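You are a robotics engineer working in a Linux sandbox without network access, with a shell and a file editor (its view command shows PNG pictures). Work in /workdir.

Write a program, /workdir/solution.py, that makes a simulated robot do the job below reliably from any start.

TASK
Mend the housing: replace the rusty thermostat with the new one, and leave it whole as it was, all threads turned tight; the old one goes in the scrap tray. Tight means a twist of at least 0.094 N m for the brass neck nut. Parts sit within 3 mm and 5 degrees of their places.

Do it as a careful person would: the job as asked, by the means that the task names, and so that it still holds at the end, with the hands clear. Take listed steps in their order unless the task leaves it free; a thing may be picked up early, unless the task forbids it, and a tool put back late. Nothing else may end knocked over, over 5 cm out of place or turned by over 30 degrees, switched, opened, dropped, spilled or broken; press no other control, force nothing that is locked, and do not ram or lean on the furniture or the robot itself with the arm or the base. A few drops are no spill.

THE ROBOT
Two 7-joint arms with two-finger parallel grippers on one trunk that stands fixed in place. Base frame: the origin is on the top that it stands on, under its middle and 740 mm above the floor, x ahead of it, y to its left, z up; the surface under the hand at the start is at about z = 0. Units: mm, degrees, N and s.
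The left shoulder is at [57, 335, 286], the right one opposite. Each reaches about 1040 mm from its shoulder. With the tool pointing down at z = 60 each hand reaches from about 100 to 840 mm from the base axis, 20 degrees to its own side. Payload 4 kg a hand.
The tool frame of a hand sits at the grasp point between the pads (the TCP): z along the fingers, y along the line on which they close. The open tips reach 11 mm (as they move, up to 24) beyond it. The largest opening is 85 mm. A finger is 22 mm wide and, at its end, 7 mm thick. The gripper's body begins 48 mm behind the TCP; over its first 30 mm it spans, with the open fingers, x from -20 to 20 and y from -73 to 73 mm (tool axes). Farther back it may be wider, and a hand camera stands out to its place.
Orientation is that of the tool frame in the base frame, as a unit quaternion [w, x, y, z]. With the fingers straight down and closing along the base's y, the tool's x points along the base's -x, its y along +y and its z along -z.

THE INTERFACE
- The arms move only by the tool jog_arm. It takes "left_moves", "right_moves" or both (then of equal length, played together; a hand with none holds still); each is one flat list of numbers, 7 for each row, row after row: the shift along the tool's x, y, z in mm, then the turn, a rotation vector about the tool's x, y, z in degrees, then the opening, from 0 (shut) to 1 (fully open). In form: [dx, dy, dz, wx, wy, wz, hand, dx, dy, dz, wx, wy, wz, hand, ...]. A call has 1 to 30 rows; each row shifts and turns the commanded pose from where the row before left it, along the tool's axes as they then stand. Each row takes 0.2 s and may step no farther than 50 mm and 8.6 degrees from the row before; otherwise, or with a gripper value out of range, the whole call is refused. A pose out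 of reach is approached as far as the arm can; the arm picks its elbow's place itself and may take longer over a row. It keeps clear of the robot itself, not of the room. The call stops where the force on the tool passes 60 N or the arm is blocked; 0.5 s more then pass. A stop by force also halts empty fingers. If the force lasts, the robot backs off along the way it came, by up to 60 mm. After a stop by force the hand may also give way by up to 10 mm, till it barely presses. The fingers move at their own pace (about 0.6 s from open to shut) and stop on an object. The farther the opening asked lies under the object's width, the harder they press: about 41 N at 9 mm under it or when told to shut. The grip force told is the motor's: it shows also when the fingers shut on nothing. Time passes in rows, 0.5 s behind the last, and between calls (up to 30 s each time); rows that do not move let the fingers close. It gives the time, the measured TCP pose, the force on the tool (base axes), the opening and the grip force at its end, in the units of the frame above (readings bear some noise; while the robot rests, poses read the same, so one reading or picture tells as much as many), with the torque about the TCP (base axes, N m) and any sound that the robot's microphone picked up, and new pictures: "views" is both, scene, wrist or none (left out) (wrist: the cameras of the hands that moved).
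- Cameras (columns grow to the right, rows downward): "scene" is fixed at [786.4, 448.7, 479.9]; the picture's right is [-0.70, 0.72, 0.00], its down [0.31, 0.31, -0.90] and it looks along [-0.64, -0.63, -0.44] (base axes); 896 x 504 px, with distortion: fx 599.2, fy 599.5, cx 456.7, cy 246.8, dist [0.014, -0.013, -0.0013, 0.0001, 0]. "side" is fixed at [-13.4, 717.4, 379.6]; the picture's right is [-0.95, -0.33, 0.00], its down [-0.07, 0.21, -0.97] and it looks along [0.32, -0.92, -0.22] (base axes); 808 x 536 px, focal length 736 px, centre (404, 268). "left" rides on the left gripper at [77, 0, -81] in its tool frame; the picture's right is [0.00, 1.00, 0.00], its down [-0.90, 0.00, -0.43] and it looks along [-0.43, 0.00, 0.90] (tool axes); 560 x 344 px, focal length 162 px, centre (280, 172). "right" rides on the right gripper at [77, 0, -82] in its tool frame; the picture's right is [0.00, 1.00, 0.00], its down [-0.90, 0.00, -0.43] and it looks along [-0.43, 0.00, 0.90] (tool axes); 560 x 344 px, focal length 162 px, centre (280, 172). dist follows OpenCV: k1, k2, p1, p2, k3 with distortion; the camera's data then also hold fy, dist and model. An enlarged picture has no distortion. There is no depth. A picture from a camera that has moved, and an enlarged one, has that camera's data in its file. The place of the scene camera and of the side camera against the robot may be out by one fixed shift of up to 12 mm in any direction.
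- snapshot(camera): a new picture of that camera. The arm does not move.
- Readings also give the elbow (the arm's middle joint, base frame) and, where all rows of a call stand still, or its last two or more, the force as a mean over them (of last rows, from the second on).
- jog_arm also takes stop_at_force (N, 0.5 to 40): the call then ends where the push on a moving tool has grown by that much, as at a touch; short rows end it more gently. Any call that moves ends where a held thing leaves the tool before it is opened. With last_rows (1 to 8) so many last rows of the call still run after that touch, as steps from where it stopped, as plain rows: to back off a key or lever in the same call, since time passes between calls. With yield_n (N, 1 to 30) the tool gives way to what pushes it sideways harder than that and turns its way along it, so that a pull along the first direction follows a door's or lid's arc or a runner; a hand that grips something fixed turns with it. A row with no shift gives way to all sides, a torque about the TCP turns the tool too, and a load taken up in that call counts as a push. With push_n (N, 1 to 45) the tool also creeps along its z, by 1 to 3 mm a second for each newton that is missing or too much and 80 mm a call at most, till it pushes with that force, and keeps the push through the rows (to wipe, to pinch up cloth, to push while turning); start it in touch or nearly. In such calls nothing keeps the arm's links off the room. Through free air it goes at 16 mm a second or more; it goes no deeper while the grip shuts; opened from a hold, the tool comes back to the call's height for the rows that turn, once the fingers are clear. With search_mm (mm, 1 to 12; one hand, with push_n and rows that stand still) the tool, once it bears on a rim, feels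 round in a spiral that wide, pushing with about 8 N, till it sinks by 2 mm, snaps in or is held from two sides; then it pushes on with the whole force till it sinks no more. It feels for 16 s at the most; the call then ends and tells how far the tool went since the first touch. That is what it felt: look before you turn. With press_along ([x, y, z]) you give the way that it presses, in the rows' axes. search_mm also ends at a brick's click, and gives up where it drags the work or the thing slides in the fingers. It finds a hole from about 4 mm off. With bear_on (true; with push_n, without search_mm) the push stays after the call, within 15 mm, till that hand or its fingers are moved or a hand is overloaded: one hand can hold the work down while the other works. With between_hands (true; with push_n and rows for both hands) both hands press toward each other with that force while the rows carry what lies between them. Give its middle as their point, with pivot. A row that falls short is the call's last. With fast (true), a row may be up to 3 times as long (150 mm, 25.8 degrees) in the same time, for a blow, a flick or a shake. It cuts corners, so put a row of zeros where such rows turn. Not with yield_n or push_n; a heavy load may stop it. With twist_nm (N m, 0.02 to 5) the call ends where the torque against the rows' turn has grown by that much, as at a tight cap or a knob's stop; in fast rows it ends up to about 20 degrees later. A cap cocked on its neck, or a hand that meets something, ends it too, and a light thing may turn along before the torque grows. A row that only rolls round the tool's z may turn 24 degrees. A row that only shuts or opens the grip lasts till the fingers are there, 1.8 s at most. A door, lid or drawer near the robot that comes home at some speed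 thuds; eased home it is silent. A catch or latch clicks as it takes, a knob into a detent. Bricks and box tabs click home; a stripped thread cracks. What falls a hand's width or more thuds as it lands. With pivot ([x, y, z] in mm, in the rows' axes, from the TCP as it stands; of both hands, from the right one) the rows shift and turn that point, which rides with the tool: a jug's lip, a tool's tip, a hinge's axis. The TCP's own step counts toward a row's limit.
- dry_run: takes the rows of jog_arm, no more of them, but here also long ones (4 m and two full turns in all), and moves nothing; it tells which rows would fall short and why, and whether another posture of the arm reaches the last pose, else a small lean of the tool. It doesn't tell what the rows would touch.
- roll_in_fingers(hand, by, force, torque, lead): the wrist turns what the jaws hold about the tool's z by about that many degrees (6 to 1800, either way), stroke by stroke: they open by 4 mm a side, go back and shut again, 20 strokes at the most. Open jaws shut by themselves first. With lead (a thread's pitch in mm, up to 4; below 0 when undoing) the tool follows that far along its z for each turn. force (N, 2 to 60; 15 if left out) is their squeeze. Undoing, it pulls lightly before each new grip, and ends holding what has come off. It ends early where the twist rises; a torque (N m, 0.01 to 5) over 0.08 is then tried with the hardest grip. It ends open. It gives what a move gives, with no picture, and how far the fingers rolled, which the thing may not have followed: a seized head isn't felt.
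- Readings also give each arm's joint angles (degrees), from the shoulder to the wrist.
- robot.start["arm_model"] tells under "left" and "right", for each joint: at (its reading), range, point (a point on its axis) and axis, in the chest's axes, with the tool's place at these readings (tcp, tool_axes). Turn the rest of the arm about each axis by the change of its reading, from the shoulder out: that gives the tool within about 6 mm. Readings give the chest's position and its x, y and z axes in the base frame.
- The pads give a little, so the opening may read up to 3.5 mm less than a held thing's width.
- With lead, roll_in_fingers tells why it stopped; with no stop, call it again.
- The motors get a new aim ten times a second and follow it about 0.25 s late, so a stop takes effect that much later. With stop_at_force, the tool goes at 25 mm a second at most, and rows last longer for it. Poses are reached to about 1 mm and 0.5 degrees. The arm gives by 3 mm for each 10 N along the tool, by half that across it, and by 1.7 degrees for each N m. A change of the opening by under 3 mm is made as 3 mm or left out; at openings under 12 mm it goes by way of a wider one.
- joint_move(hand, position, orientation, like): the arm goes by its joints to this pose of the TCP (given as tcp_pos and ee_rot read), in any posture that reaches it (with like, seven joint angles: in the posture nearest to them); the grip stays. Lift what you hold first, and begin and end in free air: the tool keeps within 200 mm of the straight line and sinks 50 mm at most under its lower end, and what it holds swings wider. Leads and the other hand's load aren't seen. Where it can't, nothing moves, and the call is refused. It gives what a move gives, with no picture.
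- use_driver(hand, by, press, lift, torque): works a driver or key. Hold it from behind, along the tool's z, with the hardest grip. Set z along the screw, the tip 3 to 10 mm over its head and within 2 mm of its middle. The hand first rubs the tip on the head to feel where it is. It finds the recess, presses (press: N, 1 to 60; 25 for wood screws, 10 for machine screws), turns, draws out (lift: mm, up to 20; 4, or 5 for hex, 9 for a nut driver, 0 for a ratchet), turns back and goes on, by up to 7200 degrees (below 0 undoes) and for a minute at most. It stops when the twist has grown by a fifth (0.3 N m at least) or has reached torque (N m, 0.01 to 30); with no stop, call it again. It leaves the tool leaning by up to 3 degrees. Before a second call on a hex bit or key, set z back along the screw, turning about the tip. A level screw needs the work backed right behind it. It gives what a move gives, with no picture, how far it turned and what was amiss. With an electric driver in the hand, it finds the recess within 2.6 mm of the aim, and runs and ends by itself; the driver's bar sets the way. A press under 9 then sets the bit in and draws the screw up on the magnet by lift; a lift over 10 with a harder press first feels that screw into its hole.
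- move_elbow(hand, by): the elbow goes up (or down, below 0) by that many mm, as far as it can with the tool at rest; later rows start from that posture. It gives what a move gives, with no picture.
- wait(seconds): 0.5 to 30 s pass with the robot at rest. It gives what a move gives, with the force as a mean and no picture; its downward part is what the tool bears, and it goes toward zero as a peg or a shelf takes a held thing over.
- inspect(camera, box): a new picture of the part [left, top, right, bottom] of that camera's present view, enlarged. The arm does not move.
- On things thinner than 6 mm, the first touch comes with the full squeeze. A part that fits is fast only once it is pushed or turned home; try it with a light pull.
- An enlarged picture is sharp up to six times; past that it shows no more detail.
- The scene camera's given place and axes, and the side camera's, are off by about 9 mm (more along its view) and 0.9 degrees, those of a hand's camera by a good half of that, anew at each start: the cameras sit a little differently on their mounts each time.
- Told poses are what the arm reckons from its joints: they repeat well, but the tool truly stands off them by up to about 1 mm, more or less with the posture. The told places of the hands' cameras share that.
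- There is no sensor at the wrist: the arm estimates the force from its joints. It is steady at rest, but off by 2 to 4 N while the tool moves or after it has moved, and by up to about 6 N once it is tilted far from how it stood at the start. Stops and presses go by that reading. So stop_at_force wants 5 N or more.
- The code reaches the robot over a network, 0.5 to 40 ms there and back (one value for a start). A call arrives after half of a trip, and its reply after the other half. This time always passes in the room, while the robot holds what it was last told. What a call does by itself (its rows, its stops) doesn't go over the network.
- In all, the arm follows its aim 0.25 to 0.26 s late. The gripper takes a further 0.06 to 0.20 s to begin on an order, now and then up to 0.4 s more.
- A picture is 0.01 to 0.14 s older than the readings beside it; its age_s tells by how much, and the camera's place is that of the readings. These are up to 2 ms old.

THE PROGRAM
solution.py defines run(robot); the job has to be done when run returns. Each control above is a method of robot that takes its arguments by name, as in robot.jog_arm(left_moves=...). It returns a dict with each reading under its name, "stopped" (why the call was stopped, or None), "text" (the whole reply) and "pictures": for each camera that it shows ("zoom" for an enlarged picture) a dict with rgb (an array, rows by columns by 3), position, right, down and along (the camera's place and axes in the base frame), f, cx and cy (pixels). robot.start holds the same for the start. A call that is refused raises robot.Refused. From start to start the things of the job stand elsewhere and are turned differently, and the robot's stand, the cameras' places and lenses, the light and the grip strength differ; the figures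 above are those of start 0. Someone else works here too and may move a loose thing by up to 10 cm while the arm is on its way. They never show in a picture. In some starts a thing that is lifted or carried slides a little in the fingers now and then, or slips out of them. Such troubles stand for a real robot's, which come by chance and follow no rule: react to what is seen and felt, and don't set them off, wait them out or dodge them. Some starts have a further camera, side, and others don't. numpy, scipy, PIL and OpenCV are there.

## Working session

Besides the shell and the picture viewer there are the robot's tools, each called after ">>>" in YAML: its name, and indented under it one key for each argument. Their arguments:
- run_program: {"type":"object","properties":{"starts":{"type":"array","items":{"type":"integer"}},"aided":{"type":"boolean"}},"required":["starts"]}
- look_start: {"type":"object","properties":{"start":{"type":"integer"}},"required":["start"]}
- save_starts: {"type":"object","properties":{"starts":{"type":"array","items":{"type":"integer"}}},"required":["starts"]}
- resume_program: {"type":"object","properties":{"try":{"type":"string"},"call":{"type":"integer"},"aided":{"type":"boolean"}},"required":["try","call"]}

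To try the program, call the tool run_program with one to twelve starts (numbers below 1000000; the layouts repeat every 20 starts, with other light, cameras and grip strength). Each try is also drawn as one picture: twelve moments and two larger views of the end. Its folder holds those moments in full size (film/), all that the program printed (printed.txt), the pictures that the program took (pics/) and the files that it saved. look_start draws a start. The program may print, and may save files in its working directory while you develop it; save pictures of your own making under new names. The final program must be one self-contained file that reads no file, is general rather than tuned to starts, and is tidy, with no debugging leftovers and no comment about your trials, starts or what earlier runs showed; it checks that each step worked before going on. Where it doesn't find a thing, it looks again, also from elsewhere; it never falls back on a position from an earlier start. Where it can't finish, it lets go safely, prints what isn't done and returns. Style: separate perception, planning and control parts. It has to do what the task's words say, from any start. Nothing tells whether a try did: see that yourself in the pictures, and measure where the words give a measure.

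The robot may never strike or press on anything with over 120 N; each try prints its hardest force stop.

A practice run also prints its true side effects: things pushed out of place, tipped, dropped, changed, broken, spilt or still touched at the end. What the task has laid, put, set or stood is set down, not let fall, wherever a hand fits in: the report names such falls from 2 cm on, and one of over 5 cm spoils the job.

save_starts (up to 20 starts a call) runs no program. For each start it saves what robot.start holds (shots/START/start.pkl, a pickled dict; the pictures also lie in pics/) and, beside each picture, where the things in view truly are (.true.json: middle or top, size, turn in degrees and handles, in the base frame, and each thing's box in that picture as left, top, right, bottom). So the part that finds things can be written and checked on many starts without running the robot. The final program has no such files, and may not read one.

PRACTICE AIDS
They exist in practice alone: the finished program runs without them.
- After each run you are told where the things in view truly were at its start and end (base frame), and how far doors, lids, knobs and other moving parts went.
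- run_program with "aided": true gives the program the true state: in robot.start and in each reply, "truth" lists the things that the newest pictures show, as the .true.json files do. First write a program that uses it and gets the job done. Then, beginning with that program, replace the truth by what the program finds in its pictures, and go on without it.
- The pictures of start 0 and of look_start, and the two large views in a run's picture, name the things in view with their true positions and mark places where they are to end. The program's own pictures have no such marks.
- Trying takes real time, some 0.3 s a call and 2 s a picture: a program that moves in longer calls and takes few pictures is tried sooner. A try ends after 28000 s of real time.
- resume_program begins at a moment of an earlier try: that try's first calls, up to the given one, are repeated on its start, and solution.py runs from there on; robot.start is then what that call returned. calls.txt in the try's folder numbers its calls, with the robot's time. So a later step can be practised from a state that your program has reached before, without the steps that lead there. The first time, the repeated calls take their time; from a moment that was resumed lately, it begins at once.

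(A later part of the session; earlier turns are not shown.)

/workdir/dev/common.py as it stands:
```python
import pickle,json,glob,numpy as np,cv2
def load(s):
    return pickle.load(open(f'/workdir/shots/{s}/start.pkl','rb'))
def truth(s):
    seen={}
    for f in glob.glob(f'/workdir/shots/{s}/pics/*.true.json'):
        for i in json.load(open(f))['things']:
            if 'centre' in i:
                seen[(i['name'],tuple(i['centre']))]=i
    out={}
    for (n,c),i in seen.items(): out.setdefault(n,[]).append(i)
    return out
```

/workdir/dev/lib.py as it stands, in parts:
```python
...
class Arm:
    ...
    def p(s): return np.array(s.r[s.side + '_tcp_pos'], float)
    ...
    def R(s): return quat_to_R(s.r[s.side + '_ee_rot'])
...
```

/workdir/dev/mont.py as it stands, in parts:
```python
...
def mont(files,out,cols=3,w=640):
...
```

```bash
cd /workdir
cat > dev/eng.py <<'EOF'
import numpy as np, cv2, pickle
from scipy.spatial.transform import Rotation as Rot
from scipy.optimize import least_squares
def rot(v): return Rot.from_rotvec(v, degrees=True).as_matrix()
def rz(a): return rot([0, 0, a])
CAM_P = np.array([77., 0, -81.8]); a_ = np.radians(25.46)
CAM_R = np.array([[0, 1, 0], [-np.cos(a_), 0, -np.sin(a_)], [-np.sin(a_), 0, np.cos(a_)]]).T
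class View:
    def __init__(s, pic, use_tcp=False):
        s.rgb = pic['rgb']; s.f = pic['f']; s.c = np.array([pic['cx'], pic['cy']]) - 0.5
        A = np.array([pic['right'], pic['down'], pic['along']]).T
        s.tR = Rot.from_matrix(A @ CAM_R.T).as_matrix(); s.tp = pic['position'] - s.tR @ CAM_P
        if use_tcp: s.tR, s.tp = pic['R'], pic['tcp']
        s.gap = pic.get('gap'); s.truth = pic.get('truth')
        im = cv2.GaussianBlur(s.rgb.astype(np.float32), (0, 0), 0.8) + 6
        r, g, b = im[..., 0], im[..., 1], im[..., 2]
        s.ch = {'light': np.log(im.mean(2)), 'warm': np.log(r / b), 'blue': np.log(b / r), 'any': np.log(im), 'lin': im.mean(2) / 100}
        s.mount(np.zeros(6))
    def mount(s, m):
        s.p = s.tp + s.tR @ (CAM_P + m[:3]); s.R = s.tR @ rot(m[3:]) @ CAM_R
        return s
    def project(s, P):
        q = (np.asarray(P) - s.p) @ s.R
        return s.c + s.f * q[..., :2] / q[..., 2:]
    def ray(s, uv):
        uv = np.asarray(uv, float); d = np.concatenate([(uv - s.c) / s.f, np.ones(uv.shape[:-1] + (1,))], -1)
        return d @ s.R.T
    def hit(s, uv, z):
        d = s.ray(uv); return s.p + d * ((z - s.p[2]) / d[..., 2:])
    def rectify(s, centre, yaw, half, res):
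        hx, hy = (half, half) if np.isscalar(half) else half
        X, Y = np.meshgrid(np.arange(-hx, hx + 1e-6, res), -np.arange(-hy, hy + 1e-6, res))
        P = np.asarray(centre) + np.stack([X, Y, 0 * X], -1) @ rz(yaw).T
        uv = s.project(P).astype(np.float32)
        return cv2.remap(s.rgb, uv[..., 0], uv[..., 1], cv2.INTER_LINEAR)
def load(path, **k): return View(pickle.load(open(path, 'rb')), **k)
def line(a, b, n):
    a, b = np.array(a, float), np.array(b, float); t = (np.arange(n)[:, None] + .5) / n
    return a + t * (b - a), np.tile((b - a) / np.linalg.norm(b - a), (n, 1))
def arc(c, r, n, a0=0, a1=360):
    a = np.radians(a0 + (a1 - a0) * (np.arange(n) + .5) / n)
    return np.array(c) + r * np.stack([np.cos(a), np.sin(a), 0 * a], 1), np.stack([-np.sin(a), np.cos(a), 0 * a], 1)
def join(*cs): return np.vstack([c[0] for c in cs]), np.vstack([c[1] for c in cs])
def place(c, R, p): return c[0] @ R.T + p, c[1] @ R.T
def rect(x0, x1, y0, y1, z, cut, n):
    return join(line([x0 + cut, y0, z], [x1 - cut, y0, z], n), line([x1, y0 + cut, z], [x1, y1 - cut, z], n), line([x1 - cut, y1, z], [x0 + cut, y1, z], n), line([x0, y1 - cut, z], [x0, y0 + cut, z], n))
def seek(view, curve, ch, reach):
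    """edge where the channel falls going outward (curve runs anticlockwise seen from the camera)"""
    P, T = curve; uv = view.project(P); t = view.project(P + .1 * T) - uv
    n = np.stack([-t[:, 1], t[:, 0]], 1); n /= np.linalg.norm(n, axis=1, keepdims=True)
    off = np.arange(-reach - 1, reach + 1.01, .5)
    g = (uv[:, None] + n[:, None] * off[None, :, None]).astype(np.float32)
    sign = -1 if ch[0] == '-' else 1; key = ch.lstrip('-|')
    prof = cv2.remap(view.ch[key], g[..., 0], g[..., 1], cv2.INTER_LINEAR, borderMode=cv2.BORDER_REPLICATE)
    d = prof[:, :-2] - prof[:, 2:]
    e = np.linalg.norm(d, axis=2) / 1.7 if d.ndim == 3 else np.abs(d) if ch[0] == '|' else sign * d
    o = off[1:-1]; k = np.argmax((e * (1 - .4 * (o / (reach + 1)) ** 2))[:, 1:-1], 1) + 1; i = np.arange(len(k))
    a, b, c = e[i, k - 1], e[i, k], e[i, k + 1]
    peak = (b >= a) & (b >= c)
    sh = o[k] + .25 * (a - c) / np.minimum(a - 2 * b + c, -1e-6) * peak
    h, w = view.rgb.shape[:2]; inside = (uv > 2).all(1) & (uv < [w - 3, h - 3]).all(1)
    return uv + n * sh[:, None], n, np.clip(b / .06, 0, 1) * (b > .015) * inside * peak
def fit(model, x0, sigma, reaches, verbose=False):
    """model(x) -> list of (view, curve, channel); views may be re-mounted inside model"""
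    x0 = np.array(x0, float); x = x0.copy(); sigma = np.array(sigma, float)
    for reach in reaches:
        found = [seek(v, c, ch, reach) for v, c, ch in model(x)]
        E, N, Wt = (np.concatenate([f[i] for f in found]) for i in range(3))
        res = lambda x: ((np.vstack([v.project(c[0]) for v, c, _ in model(x)]) - E) * N).sum(1)
        r = res(x); J = np.stack([(res(x + 1e-3 * e) - r) / 1e-3 for e in np.eye(len(x))], 1)
        dx = np.zeros(len(x))
        for s in np.geomspace(max(reach / 2, .6), max(reach / 8, .5), 8):
            w = Wt / (1 + ((r + J @ dx) / s) ** 2) ** 2
            dx = np.linalg.solve(J.T @ (J * w[:, None]) + np.diag(1 / sigma ** 2), -J.T @ (w * r) - (x - x0) / sigma ** 2)
        x = x + dx
    r = res(x); ok = (np.abs(r) < 1) & (Wt > .3)
    return x, ok.mean(), np.sqrt(np.mean(r[ok] ** 2)), (r, Wt)
def draw(view, terms, up=2):
    im = cv2.resize(view.rgb[..., ::-1], None, fx=up, fy=up, interpolation=cv2.INTER_CUBIC)
    for v, c, _ in terms:
        if v is view:
            for u in (view.project(c[0]) + .5) * up - .5:
                if np.abs(u).max() < 1e4: cv2.circle(im, tuple(np.round(u * 16).astype(int)), 16, (0, 255, 0), -1, cv2.LINE_AA, 4)
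    return im
def tr(view, name): return [t for t in view.truth if name in t['name'] and 'centre' in t]
EOF
cat > dev/c1.py <<'EOF'
import sys; sys.path.insert(0, '/workdir/dev')
from eng import *; from mont import mont
from common import truth
np.set_printoptions(precision=2, suppress=True, linewidth=200)
for use_tcp in (False, True):
  for s in (0, 6, 9, 17, 22, 35, 53):
    V = [load(f'/workdir/runs/011_start{s}/h{i}.pkl', use_tcp=use_tcp) for i in range(5)]
    t = truth(s % 20)['water housing'][0]; O = np.array([*t['centre'][:2], 0.]); hy = t['yaw']
    def model(x):
        c = place(rect(-100, 100, -70, 70, 22 + x[9], 12, 30), rz(hy + x[8]), O + [x[6], x[7], 0])
        return [(v.mount(x[:6]), c, 'blue') for v in V]
    x, q, rms, _ = fit(model, np.zeros(10), [5, 5, 5, 1, 1, 1, 3, 3, 1, 5], [20, 12, 6, 3, 2, 2])
    print(s, x, round(q, 2), round(rms, 2))
    if s == 0 and not use_tcp:
        m = model(x)
        ims = [v.rectify(O + [x[6], x[7], z], hy, (110, 75), .2)[..., ::-1] for v, z in ((V[0], 22 + x[9]), (V[1], 75), (V[3], 75))]
        mont([draw(V[0], m)] + ims, '/workdir/dev/m.png', 2, 900)
EOF
python3 dev/c1.py
```

```text
0 [ 3.05  2.67 -0.52 -0.59 -0.08 -0.15 -1.88  1.01 -0.03 -0.02] 0.68 0.32
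6 [ 7.11  0.15 -1.62 -0.5  -0.73 -0.02 -1.29 -0.39  0.01 -2.45] 0.76 0.33
9 [ 3.1  -4.01  0.01  0.38 -0.46  0.08 -0.14 -0.27 -0.1   0.2 ] 0.68 0.3
17 [ 4.6  -0.67 -0.93  0.51 -0.35  0.06  0.2  -1.75  0.06 -1.63] 0.78 0.3
22 [ 3.    0.7  -4.68  0.09 -0.3   0.04  0.57 -0.4  -0.08 -4.76] 0.78 0.26
35 [-2.05  2.61 -1.74  0.41 -0.47 -0.2  -1.94 -1.14 -0.05 -1.62] 0.74 0.31
53 [-3.28  4.59  3.95  0.79 -0.61 -0.42 -1.34 -0.44 -0.11  4.05] 0.7 0.33
0 [ 3.05  2.53 -0.92 -0.64 -0.12 -0.2  -1.39  0.5  -0.03  0.37] 0.7 0.34
6 [ 7.02  1.37 -1.94 -0.23 -0.8  -0.12 -0.24  0.17  0.03 -2.12] 0.77 0.3
9 [ 3.46 -4.28  0.17  0.33 -0.55  0.09  0.42  0.19 -0.07  0.11] 0.63 0.31
17 [ 4.57 -1.07 -1.11  0.41 -0.39  0.01  0.58 -0.92  0.09 -1.39] 0.74 0.32
22 [ 3.73  0.66 -5.26  0.15 -0.47 -0.03 -0.23 -0.07  0.   -4.05] 0.77 0.33
35 [-1.89  1.12 -2.01  0.07 -0.54 -0.07 -0.71 -1.15 -0.14 -1.44] 0.76 0.28
53 [-3.22  4.07  4.18  0.68 -0.65 -0.29 -0.21 -0.19 -0.2   3.82] 0.73 0.29
```

View /workdir/dev/m.png

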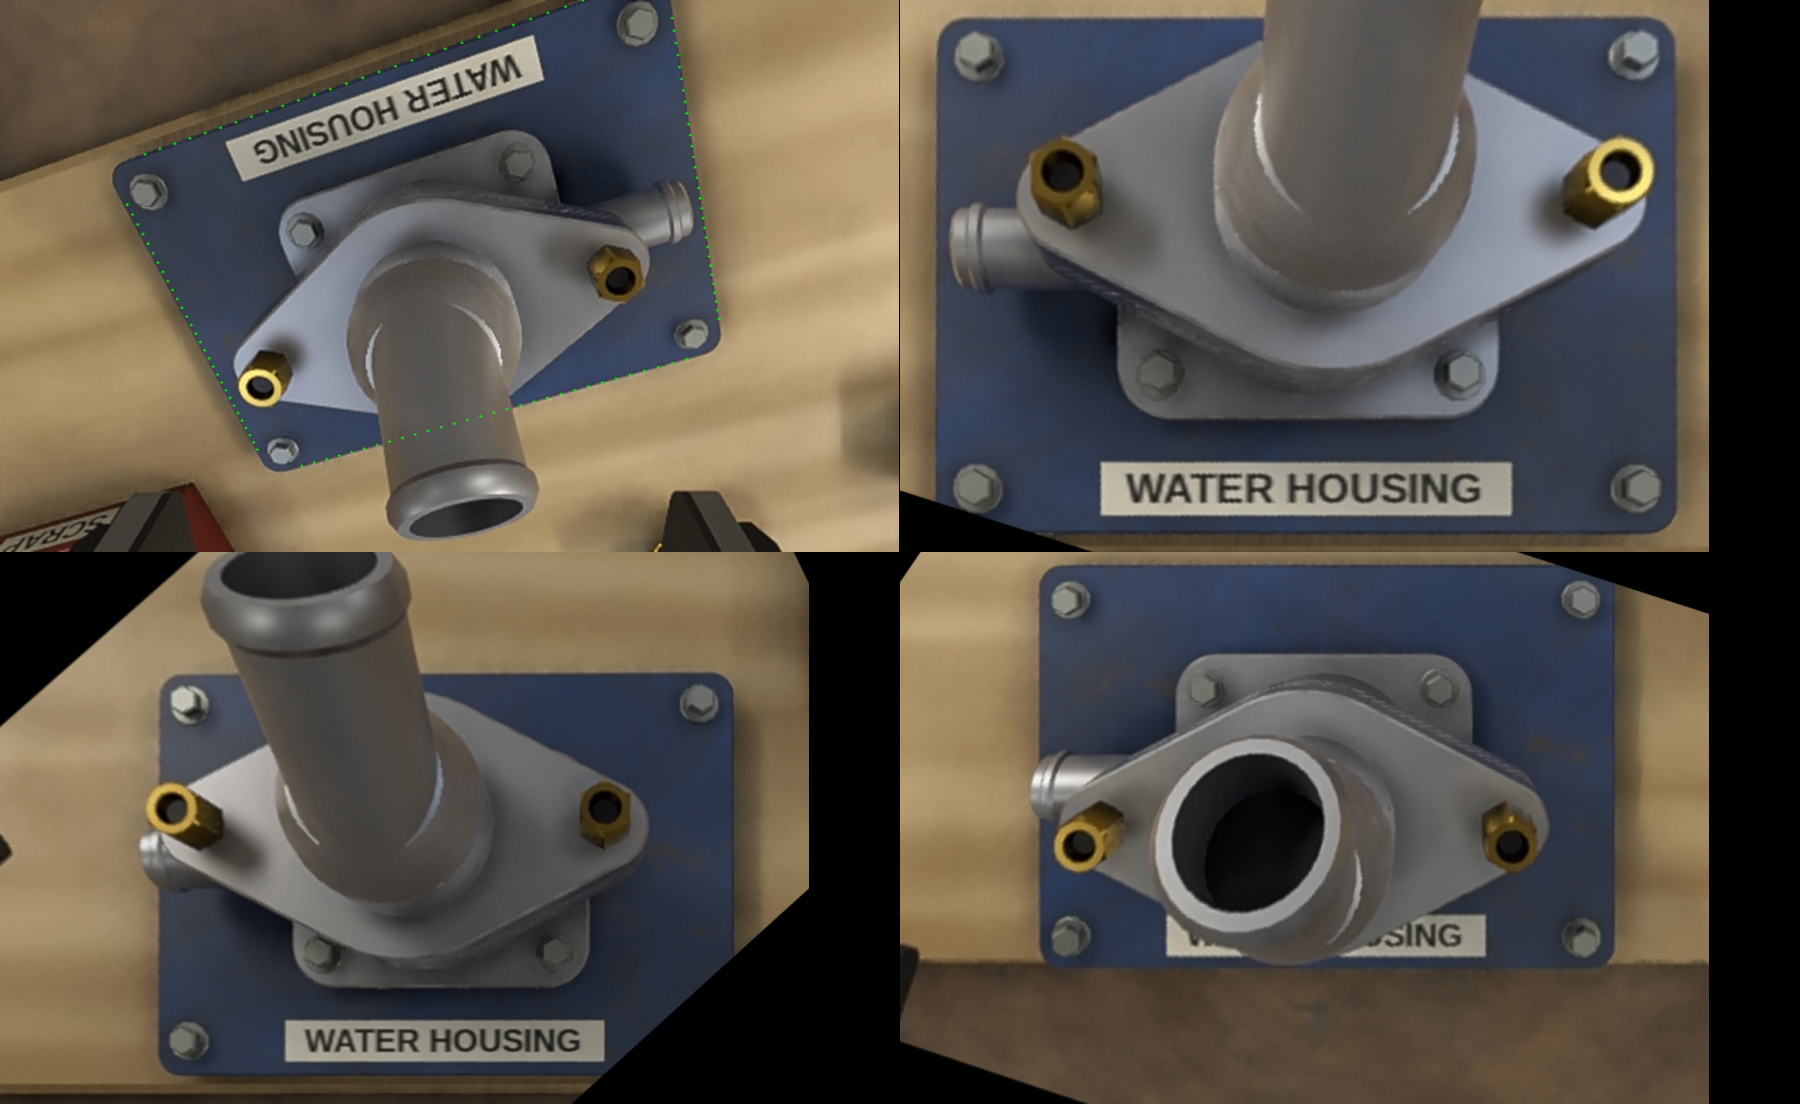

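```bash
cd /workdir; cat > dev/c2.py <<'EOF'
import sys; sys.path.insert(0, '/workdir/dev')
from eng import *; from mont import mont
from common import truth
np.set_printoptions(precision=2, suppress=True, linewidth=200)
DOWN = np.diag([-1., 1, -1])
def neutral(p): return np.degrees(np.arctan2(p[1] - 335, p[0] - 57)) + 165
def curves(g):
    return [(rect(-100 - g[1], 100 + g[1], -70 - g[1], 70 + g[1], 22 + g[0], 12, 30), 'blue'), (rect(-56 - g[2], 56 + g[2], -65 + g[3], -51 + g[4], 22 + g[5], 1, 12), 'light'),
            (join(arc([55, 0, 88], 4.2 + g[6], 16), arc([-55, 0, 88], 4.2 + g[6], 16)), '-light')]
for src in ('pic', 'tcp', 'cmd'):
  for s in (0, 6, 9, 17, 22, 35, 53):
    V = [load(f'/workdir/runs/011_start{s}/h{i}.pkl', use_tcp=src == 'tcp') for i in range(5)]
    t = truth(s % 20)['water housing'][0]; O = np.array([*t['centre'][:2], 0.]); hy = t['yaw']
    if src == 'cmd':
        for v, a in zip(V, (-120, -60, 0, 60, 120)): v.tp = O + [0, 0, 180]; v.tR = rz(neutral(O) + a) @ DOWN
    def model(x, k=3):
        return [(v.mount(x[:6]), place(c, rz(hy + x[8]), O + [x[6], x[7], 0]), ch) for v in V for c, ch in curves(x[9:])[:k]]
    sg = [5, 5, 5, 1, 1, 1, 3, 3, 1] + [.01] * 7
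    x, q, rms, _ = fit(lambda x: model(x, 1), np.zeros(16), sg, [20, 12, 6, 3])
    x, q, rms, _ = fit(model, x, sg[:9] + [2] * 7, [5, 4, 3, 2, 2])
    # per-view free pose
    dev = []
    for v in V:
        tp, tR = v.tp, v.tR
        def m1(y):
            v.tp = tp + y[:3]; v.tR = rot(y[3:]) @ tR
            return [(v.mount(x[:6]), place(c, rz(hy + x[8]), O + [x[6], x[7], 0]), ch) for c, ch in curves(x[9:])]
        y, q1, r1, _ = fit(m1, np.zeros(6), [3, 3, 3, 1, 1, 1], [3, 2, 2]); dev.append([*y, q1, r1])
    dev = np.array(dev)
    print(src, s, x, round(q, 2), round(rms, 2), 'dev', np.sqrt((dev ** 2).mean(0)))
EOF
python3 dev/c2.py
```

```text
pic 0 [ 4.28  3.42 -1.02 -0.45 -0.26 -0.12 -1.8   1.03 -0.06 -0.33  0.43 -0.41 -0.43  0.21  1.87 -0.3 ] 0.7 0.36 dev [0.95 0.77 0.38 0.27 0.35 0.03 0.81 0.28]
pic 6 [ 7.78  1.59 -4.41 -0.2  -0.87 -0.05 -1.23 -0.39  0.05  0.54  0.03 -0.62 -0.3   0.29  2.55 -0.27] 0.8 0.34 dev [0.53 0.11 0.24 0.04 0.19 0.03 0.83 0.23]
pic 9 [ 3.43 -4.14  0.32  0.34 -0.57  0.09 -0.18 -0.28 -0.11  0.68 -0.21 -0.59 -0.28  0.6   2.77 -0.35] 0.76 0.29 dev [0.15 0.47 0.09 0.14 0.05 0.04 0.78 0.24]
pic 17 [ 4.5  -0.52 -3.38  0.55 -0.33  0.03  0.21 -1.67  0.12  0.83 -0.03 -0.65 -0.26  0.34  2.49 -0.27] 0.82 0.3 dev [0.3  0.57 0.17 0.19 0.09 0.02 0.83 0.21]
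pic 22 [  2.98   1.32 -10.24   0.16  -0.28   0.24   0.57  -0.38  -0.28   0.55   0.07  -0.58  -0.31   0.38   2.39  -0.31] 0.83 0.25 dev [0.06 0.16 0.08 0.02 0.03 0.02 0.83 0.23]
pic 35 [-2.9   1.76 -4.35  0.23 -0.27 -0.19 -1.89 -1.07 -0.1   0.7  -0.04 -0.74 -0.24  0.31  2.4  -0.24] 0.78 0.33 dev [0.41 0.5  0.19 0.14 0.17 0.05 0.8  0.21]
pic 53 [-4.26  4.01  7.    0.68 -0.43 -0.46 -1.29 -0.41 -0.07  1.22 -0.21 -0.76 -0.13  0.29  2.59 -0.23] 0.78 0.34 dev [0.26 0.37 0.18 0.12 0.13 0.03 0.8  0.21]
tcp 0 [ 3.47  2.72 -0.66 -0.58 -0.18 -0.23 -1.35  0.55 -0.03 -0.22  0.16 -0.56 -0.42  0.25  1.61 -0.32] 0.72 0.38 dev [0.96 0.49 0.33 0.19 0.35 0.08 0.81 0.26]
tcp 6 [ 7.02  1.52 -4.68 -0.16 -0.77 -0.24 -0.21  0.16  0.15  0.2   0.12 -0.59 -0.29  0.35  2.12 -0.25] 0.81 0.3 dev [0.3  0.13 0.17 0.04 0.11 0.03 0.85 0.23]
tcp 9 [ 3.28 -4.15 -0.01  0.36 -0.54  0.06  0.37  0.23 -0.05  0.53 -0.1  -0.51 -0.4   0.49  2.63 -0.36] 0.74 0.34 dev [0.14 0.39 0.18 0.11 0.06 0.08 0.77 0.24]
tcp 17 [ 4.35 -0.68 -3.31  0.52 -0.34 -0.11  0.59 -0.81  0.23  0.72  0.   -0.67 -0.21  0.37  2.41 -0.24] 0.8 0.32 dev [0.24 0.44 0.21 0.15 0.08 0.04 0.83 0.22]
tcp 22 [  3.4    0.89 -10.09   0.21  -0.44  -0.07  -0.18  -0.02   0.06   1.15  -0.16  -0.69  -0.17   0.51   3.01  -0.31] 0.81 0.32 dev [0.33 0.12 0.08 0.05 0.13 0.07 0.83 0.23]
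tcp 35 [-2.43  1.57 -4.45  0.15 -0.43  0.   -0.71 -1.07 -0.21  1.1  -0.1  -0.72 -0.22  0.26  2.45 -0.2 ] 0.81 0.28 dev [0.24 0.37 0.19 0.13 0.08 0.03 0.82 0.2 ]
tcp 53 [-4.21  4.12  7.03  0.68 -0.47 -0.22 -0.19 -0.19 -0.24  1.4  -0.26 -0.79 -0.07  0.36  2.58 -0.18] 0.79 0.28 dev [0.16 0.07 0.1  0.02 0.07 0.06 0.81 0.21]
cmd 0 [ 3.7   3.77 -1.8  -0.4  -0.13 -0.2  -0.87  0.43  0.01  0.53  0.02 -0.47 -0.48  0.23  1.82 -0.26] 0.66 0.39 dev [0.89 0.94 0.59 0.36 0.3  0.12 0.82 0.24]
cmd 6 [ 7.87  1.22 -4.8  -0.24 -1.01 -0.07 -0.89  0.45  0.    1.15 -0.19 -0.66 -0.13  0.51  2.44 -0.3 ] 0.67 0.39 dev [0.6  0.49 0.41 0.09 0.19 0.15 0.84 0.24]
cmd 9 [ 3.59 -4.23  0.55  0.34 -0.62  0.08  0.8   0.46 -0.16  0.82 -0.25 -0.33 -0.26  0.67  1.92 -0.49] 0.61 0.38 dev [0.53 0.34 0.3  0.14 0.11 0.17 0.77 0.28]
cmd 17 [ 3.96 -0.05 -3.62  0.63 -0.32  0.02  0.7  -0.96  0.01  0.06  0.48 -0.55 -0.82 -0.25  2.17 -0.27] 0.61 0.37 dev [0.21 0.64 0.67 0.18 0.14 0.08 0.8  0.32]
cmd 22 [  1.91   0.63 -10.5    0.15  -0.13  -0.04  -0.07  -0.02  -0.01  -0.23   0.43  -0.59  -0.8   -0.08   2.84  -0.34] 0.58 0.41 dev [0.56 0.66 0.59 0.11 0.2  0.11 0.79 0.3 ]
cmd 35 [-3.24  0.73 -4.91 -0.05 -0.26 -0.14 -0.22 -1.27 -0.1   1.22 -0.05 -0.57 -0.27  0.25  1.8  -0.21] 0.66 0.45 dev [0.68 0.52 0.23 0.19 0.25 0.14 0.82 0.24]
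cmd 53 [-4.74  4.    6.78  0.53 -0.27 -0.32 -0.29 -0.74 -0.09  0.47  0.03 -0.52 -0.35  0.1   1.92 -0.21] 0.63 0.38 dev [0.32 0.64 0.35 0.18 0.16 0.09 0.79 0.25]
```

```bash
cd /workdir; cat > dev/c3.py <<'EOF'
import sys; sys.path.insert(0, '/workdir/dev')
from eng import *
np.set_printoptions(precision=2, suppress=True, linewidth=220)
for s in (0, 6, 22, 35):
    D = []
    for n in 'survey h0 h1 h2 h3 h4 n1 n-1 f15 f30 f60 f100 fwide twide tfar t0 t1 t2'.split():
        a = load(f'/workdir/runs/011_start{s}/{n}.pkl'); b = load(f'/workdir/runs/011_start{s}/{n}.pkl', use_tcp=True)
        D.append([*(a.tp - b.tp), *Rot.from_matrix(a.tR @ b.tR.T).as_rotvec(degrees=True)])
    print(s); print(np.array(D).T)
EOF
python3 dev/c3.py
```

```text
0
[[-0.17 -0.28  0.33 -0.44 -0.57 -0.41 -0.45 -0.68 -0.48 -0.58 -0.58 -0.58 -0.58 -0.22 -0.32 -0.75 -0.64 -0.17]
 [ 0.49  0.67  0.93  0.7   0.51  0.36  0.89  0.8   0.63  0.53  0.53  0.54  0.54  1.17  1.18  1.13  0.45  0.61]
 [ 0.01  0.06 -0.11 -0.17  0.08  0.1   0.12  0.49 -0.02  0.08  0.08 -0.02 -0.02  0.3   0.31  0.32  0.23  0.1 ]
 [ 0.02 -0.01 -0.09  0.   -0.01 -0.05  0.   -0.05 -0.08 -0.07 -0.07 -0.07 -0.07 -0.1  -0.09  0.   -0.04 -0.02]
 [ 0.07  0.07 -0.05  0.09  0.07  0.01  0.1  -0.03  0.1   0.1   0.1   0.1   0.1   0.08  0.08  0.01  0.05  0.13]
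 [ 0.09  0.06  0.2   0.06 -0.01  0.16  0.12  0.01  0.13  0.13  0.13  0.13  0.13  0.06  0.07  0.08  0.13  0.11]]
6
[[-0.52 -0.45 -0.76 -0.95 -1.21 -0.7  -0.97 -0.9  -1.13 -1.23 -1.13 -1.13 -1.13 -0.54 -0.72 -0.92 -0.87 -1.12]
 [-0.53 -0.66 -0.02 -0.39 -0.5  -0.66 -0.3  -0.64 -0.56 -0.56 -0.56 -0.56 -0.56 -0.07  0.01 -0.44 -0.73 -0.35]
 [-0.21  0.19  0.14  0.12  0.27  0.04  0.28  0.19  0.43  0.33  0.33  0.43  0.43  0.27  0.1   0.23  0.35 -0.05]
 [ 0.01 -0.05  0.02  0.01 -0.01  0.02 -0.11 -0.04 -0.04 -0.04 -0.04 -0.04 -0.04  0.04  0.06  0.05  0.02 -0.06]
 [ 0.08  0.03  0.05  0.14  0.1   0.18 -0.01  0.12  0.02  0.02  0.02  0.02  0.02  0.06  0.08  0.11 -0.01  0.05]
 [-0.    0.06  0.08  0.09  0.05  0.18 -0.01  0.16  0.04  0.04  0.04  0.04  0.04  0.07  0.13  0.05  0.07 -0.05]]
22
[[ 0.62  0.44  0.58  0.58  0.27  0.39  0.47  0.47  0.18  0.29  0.29  0.29  0.29  0.74  0.71  0.56  0.11  0.61]
 [-0.76 -0.64 -0.64 -0.19 -0.31 -0.56 -0.41 -0.32 -0.66 -0.67 -0.67 -0.67 -0.67 -0.23 -0.23 -0.26 -0.63 -0.59]
 [ 0.01  0.18  0.15  0.16 -0.06  0.15  0.26 -0.01  0.02  0.01  0.01  0.01  0.01 -0.21 -0.19  0.01  0.09 -0.03]
 [-0.    0.03  0.08  0.05  0.08 -0.09 -0.01  0.08  0.06  0.06  0.06  0.06  0.06  0.03  0.06  0.04  0.05 -0.03]
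 [-0.2  -0.11 -0.1  -0.14 -0.18 -0.09 -0.15 -0.08 -0.1  -0.11 -0.11 -0.11 -0.11 -0.17 -0.18 -0.16 -0.12 -0.11]
 [-0.02  0.03  0.01 -0.13 -0.07 -0.08 -0.01 -0.08 -0.05 -0.05 -0.05 -0.05 -0.05 -0.04 -0.   -0.01 -0.    0.05]]
35
[[-1.17 -1.09 -0.63 -0.81 -0.9  -1.17 -1.04 -0.95 -1.22 -1.04 -1.04 -1.04 -1.04 -1.26 -1.25 -1.   -1.13 -1.21]
 [ 0.29 -0.14  0.11  0.2  -0.11 -0.24  0.19  0.4   0.19  0.28  0.39  0.29  0.29  0.08  0.09  0.57  0.42  0.5 ]
 [ 0.23  0.13  0.15  0.04  0.19  0.05 -0.2   0.22  0.22  0.24  0.34  0.24  0.24  0.22  0.22  0.45  0.2  -0.  ]
 [ 0.01  0.03  0.06  0.09  0.02  0.03 -0.03 -0.01  0.03  0.03  0.04  0.04  0.04 -0.03 -0.03  0.04 -0.04  0.02]
 [ 0.1   0.07  0.1   0.1   0.1   0.17  0.08  0.08  0.13  0.14  0.14  0.14  0.14  0.1   0.1   0.08  0.1   0.1 ]
 [-0.04 -0.04 -0.04 -0.03 -0.05 -0.08 -0.   -0.09 -0.1  -0.09 -0.09 -0.09 -0.09 -0.06 -0.06 -0.01 -0.05 -0.08]]
```

```bash
cd /workdir; ls; ls dev runs; cat dev/lib.py dev/lib2.py dev/e9.py
```

```text
dev
pics
runs
shots
solution.py
start0
dev:
c1.py
c2.py
c3.py
common.py
e1.py
e10.py
e11.py
e2.py
e3.py
e4.py
e5.py
e6.py
e7.py
e8.py
e9.py
eng.py
lefts.png
lib.py
lib2.py
m.png
mont.py
rights.png
scenes.png

runs:
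002_start0
003_start0
004_start0
005_start0
006_start0
007_start0
008_start0
009_start0
010_start0
010_start5
011_start0
011_start11
011_start17
011_start22
011_start35
011_start53
011_start6
011_start9
012_start11
import numpy as np, cv2, pickle, json
from scipy.spatial.transform import Rotation as Rot

def quat_to_R(q):
    return Rot.from_quat([q[1], q[2], q[3], q[0]]).as_matrix()
def R_to_quat(R):
    x, y, z, w = Rot.from_matrix(R).as_quat()
    return [float(w), float(x), float(y), float(z)]
def rz(a): return Rot.from_euler('z', a, degrees=True).as_matrix()
def ry(a): return Rot.from_euler('y', a, degrees=True).as_matrix()
def rx(a): return Rot.from_euler('x', a, degrees=True).as_matrix()
DOWN = np.diag([-1., 1., -1.])
def down(yaw): return rz(yaw) @ DOWN

class Arm:
    def __init__(s, robot, side):
        s.robot, s.side = robot, side
        s.r = robot.start
        s.grip = min(1.0, s.r[side + '_finger_gap'] / 85.)
    @property
    def p(s): return np.array(s.r[s.side + '_tcp_pos'], float)
    @property
    def R(s): return quat_to_R(s.r[s.side + '_ee_rot'])
    @property
    def F(s): return np.array(s.r[s.side + '_ft_force'], float)
    @property
    def gap(s): return s.r[s.side + '_finger_gap']
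    def show(s, tag=''):
        r = s.r; k = s.side
        print(tag, 't', r['t'], 'p', r[k + '_tcp_pos'], 'q', r[k + '_ee_rot'], 'F', r[k + '_ft_force'], 'T', r[k + '_torque'], 'gap', r[k + '_finger_gap'], 'gf', r[k + '_finger_force'], 'j', r[k + '_joint angles'], 'stop', r['stopped'], 'snd', r.get('sound'))
    def jog(s, rows, **kw):
        flat = [float(v) for row in rows for v in row]
        s.r = s.robot.jog_arm(**{s.side + '_moves': flat}, **kw)
        return s.r
    def rows_to(s, p, R, grip, step=45., turn=8.):
        p0, R0 = s.p, s.R
        rv = Rot.from_matrix(R0.T @ R).as_rotvec(degrees=True)
        n = int(max(1, np.ceil(np.linalg.norm(p - p0) / step), np.ceil(np.linalg.norm(rv) / turn)))
        rows = []; Rc = R0
        for i in range(n):
            rows.append([*(Rc.T @ (p - p0) / n), *(rv / n), grip])
            Rc = Rc @ Rot.from_rotvec(rv / n, degrees=True).as_matrix()
        return rows
    def move(s, p=None, R=None, grip=None, step=45., turn=8., **kw):
        p = s.p if p is None else np.array(p, float)
        R = s.R if R is None else R
        if grip is not None: s.grip = grip
        rows = s.rows_to(p, R, s.grip, step, turn)
        while rows:
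            s.jog(rows[:30], **kw); rows = rows[30:]
            if s.r['stopped']: break
        return s.r
    def hand(s, g, n=1):
        s.grip = g
        return s.jog([[0, 0, 0, 0, 0, 0, g]] * n)
    def snap(s, name=None):
        r = s.robot.snapshot(camera=s.side)
        pic = r['pictures'][s.side]
        if name: save(name, pic, s)
        return pic
    def zoom(s, box, name=None):
        r = s.robot.inspect(camera=s.side, box=[int(v) for v in box])
        pic = r['pictures']['zoom']
        if name: save(name, pic, s)
        return pic
def save(name, pic, arm=None):
    d = dict(pic)
    if arm is not None: d['tcp'] = arm.p; d['R'] = arm.R; d['gap'] = arm.gap
    pickle.dump(d, open(name + '.pkl', 'wb'))
    cv2.imwrite(name + '.png', np.ascontiguousarray(pic['rgb'][..., ::-1]))
def project(pic, P):
    d = np.asarray(P, float) - pic['position']
    z = d @ pic['along']
    return np.stack([pic['cx'] + pic['f'] * (d @ pic['right']) / z, pic['cy'] + pic['f'] * (d @ pic['down']) / z], -1)
def box_at(pic, P, hw, hh=None):
    u, v = project(pic, P); hh = hh or hw * 344 / 560
    return [max(0, u - hw), max(0, v - hh), min(560, u + hw), min(344, v + hh)]
def settle(A, p, R, n=3, tol=0.15, **kw):
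    A.move(p, R, **kw)
    for i in range(n):
        if np.linalg.norm(A.p - p) < tol: break
        A.move(p, R)
def tr(r, name):
    return [(t['centre'], t['yaw'], t['tilt']) for t in r.get('truth', []) if name in t['name'] and 'centre' in t]
def ext(robot, cam, P, w, name):
    pic = robot.start['pictures'][cam]
    u, v = project(pic, P)
    r = robot.inspect(camera=cam, box=[int(u - w), int(v - w * .6), int(u + w), int(v + w * .6)]); save(name, r['pictures']['zoom'])
    return r
def yaw_of(R): return float(np.degrees(np.arctan2(-R[0, 1], R[1, 1])))
def brief(A, tag=''):
    r = A.r; k = A.side; R = A.R
    print(tag, 't', r['t'], 'p', r[k + '_tcp_pos'], 'yaw %.1f lean %.2f %.2f' % (yaw_of(R), np.degrees(R[0, 2]), np.degrees(R[1, 2])), 'F', r[k + '_ft_force'], 'Tz', r[k + '_torque'][2], 'gap', r[k + '_finger_gap'], 'gf', r[k + '_finger_force'], 'j1', r[k + '_joint angles'][0], 'j7', r[k + '_joint angles'][6], r['stopped'] or '', [(a, b) for a, b in r.items() if 'sound' in a or 'heard' in a] or '')
SHOULDER = {'left': np.array([57., 335.]), 'right': np.array([57., -335.])}
def wrap(a, c=0.): return (a - c + 180) % 360 - 180 + c
class Hand(Arm):
    def __init__(s, robot, side):
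        super().__init__(robot, side); s.sync()
        if s.r[side + '_finger_force'] > 10: s.grip = 0
    def sync(s): s.cp, s.cR = s.p, s.R
    def neutral(s, p):
        d = np.asarray(p)[:2] - SHOULDER[s.side]
        az = np.degrees(np.arctan2(d[1], d[0]))
        return az - 180 if s.side == 'right' else az + 165
    def play(s, way, **kw):
        """way: list of (p, R, grip)"""
        while way:
            rows = []
            for p, R, g in way[:30]:
                d = np.round(s.cR.T @ (p - s.cp), 1); w = np.round(Rot.from_matrix(s.cR.T @ R).as_rotvec(degrees=True), 1)
                s.cp = s.cp + s.cR @ d; s.cR = s.cR @ Rot.from_rotvec(w, degrees=True).as_matrix(); s.grip = g
                rows.append([*d, *w, g])
            s.jog(rows, **kw); way = way[30:]
            if s.r['stopped']: s.sync(); break
        return s.r
    def go(s, p=None, yaw=None, grip=None, lean=None, step=45., **kw):
        p = s.cp if p is None else np.array(p, float)
        y0 = wrap(yaw_of(s.cR), s.neutral(s.cp)); y1 = y0 if yaw is None else wrap(yaw, s.neutral(p))
        l0 = Rot.from_matrix(down(y0).T @ s.cR).as_rotvec(degrees=True); l1 = np.zeros(3) if lean is None else np.array(lean, float)
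        n = int(max(1, np.ceil(np.linalg.norm(p - s.cp) / step), np.ceil((abs(y1 - y0) + np.linalg.norm(l1 - l0)) / 8.)))
        g = s.grip if grip is None else grip
        way = [(s.cp + (p - s.cp) * t, down(y0 + (y1 - y0) * t) @ Rot.from_rotvec(l0 + (l1 - l0) * t, degrees=True).as_matrix(), g) for t in np.arange(1, n + 1) / n]
        return s.play(way, **kw)
    def jaw(s, g): return s.play([(s.cp, s.cR, g)])
    def see(s, name, P=None, hw=46):
        if P is None:
            r = s.robot.snapshot(camera=s.side); pic = r['pictures'][s.side]
        else:
            Rm = s.R; cam = dict(position=s.p + Rm @ [77, 0, -81], right=Rm @ [0, 1, 0], down=Rm @ [-.903, 0, -.43], along=Rm @ [-.43, 0, .903], f=162.4, cx=280, cy=172)
            u, v = project(cam, P); hh = hw * 344 / 560
            u = np.clip(u, hw, 560 - hw); v = np.clip(v, hh, 344 - hh)
            r = s.robot.inspect(camera=s.side, box=[int(u - hw), int(v - hh), int(u + hw), int(v + hh)]); pic = r['pictures']['zoom']
        pic = dict(pic); pic['truth'] = r.get('truth'); save(name, pic, s); s.last = r
        return r
def rolls(p, y0, y1, dz, g):
    n = int(np.ceil(abs(y1 - y0) / 21))
    return [(p + [0, 0, dz * t], down(y0 + (y1 - y0) * t), g) for t in np.arange(1, n + 1) / n]
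def run(robot):
    L = Hand(robot, 'left'); Rh = Hand(robot, 'right')
    (c, hy, _), = tr(robot.start, 'water housing'); H = rz(hy); O = np.array([c[0], c[1], 0.])
    W = lambda x, y, z: O + H @ [x, y, z]
    Rh.go([250, -560, 400], yaw=-45)
    L.go(W(0, 0, 330), yaw=L.neutral(O) + 90, grip=0.3); brief(L, 'over')
    side = 1 if hy < -45 else -1
    k = 0
    for sgn in (1, -1):
        mid = hy + (68 if sgn > 0 else 112) - 90
        N = W(55 * sgn, 0, 0)
        opts = [wrap(mid + a, L.neutral(N)) for a in (0, 180)]
        mid = min(opts, key=lambda a: abs(a - L.neutral(N)))
        first = mid + wrap((hy - 90 - mid) * 6) / 6
        print('mid', mid, 'first', first, 'neutral', L.neutral(N))
        L.go(N + [0, 0, 190], yaw=first, grip=0.3); L.go(N + [0, 0, 140]); brief(L, 'above')
        L.see(f'n{sgn}_above'); L.see(f'n{sgn}_abovez', N + [0, 0, 85])
        L.go(N + [0, 0, 101.5], step=10, stop_at_force=8); brief(L, 'down')
        L.jaw(0); brief(L, 'shut'); L.see(f'n{sgn}_held', N + [0, 0, 85])
        p = L.cp.copy(); o = 0.25; a, b = mid - 30, mid + 30
        L.play(rolls(p, first, b, 0, 0)); brief(L, 'first')
        for i in range(11):
            way = []
            for j in range(3):
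                way += [(p, down(b), o)] + rolls(p, b, a, 0, o) + [(p, down(a), 0)] + rolls(p, a, b, 1.25 / 6, 0); p = p + [0, 0, 1.25 / 6]
            L.play(way)
            if i % 5 == 0 or L.r['stopped']: brief(L, 'strokes')
        for i in range(8):
            way = [(p, down(b), o)] + rolls(p, b, a, 0, o) + [(p, down(a), 0)] + rolls(p, a, b, 1.25 / 6, 0); p = p + [0, 0, 1.25 / 6]
            L.play(way); z0 = L.p[2]; f0 = L.F[2]
            L.play([(p + [0, 0, 3.5], down(b), 0)]); print('pull', 34 + i, round(L.p[2] - z0, 1), round(L.F[2] - f0, 1))
            if L.p[2] - z0 > 2: break
            L.play([(p, down(b), 0)])
        L.go(L.cp + [0, 0, 15]); L.see(f'n{sgn}_off', L.p - [0, 0, 25]); L.go(L.cp + [0, 0, 30])
        L.go(W(130 * sgn, 0, 170)); 
        S = W(side * 135, -35 + 60 * k, 0); k += 1
        L.go(W(130 * sgn, 0, 200)); L.go(S + [0, 0, 200], yaw=hy - 90 + (0 if abs(wrap(hy - 90, L.neutral(S)) - L.neutral(S)) < 90 else 180)); L.go(S + [0, 0, 50]); brief(L, 'spot')
        L.go(S + [0, 0, 30], step=3, stop_at_force=5); brief(L, 'touch')
        L.jaw(0.3); L.go(S + [0, 0, 80]); L.see(f'n{sgn}_laid', S + [0, 0, 20]); print(tr(L.last, 'nut'))
        L.go(S + [0, 0, 200])
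```

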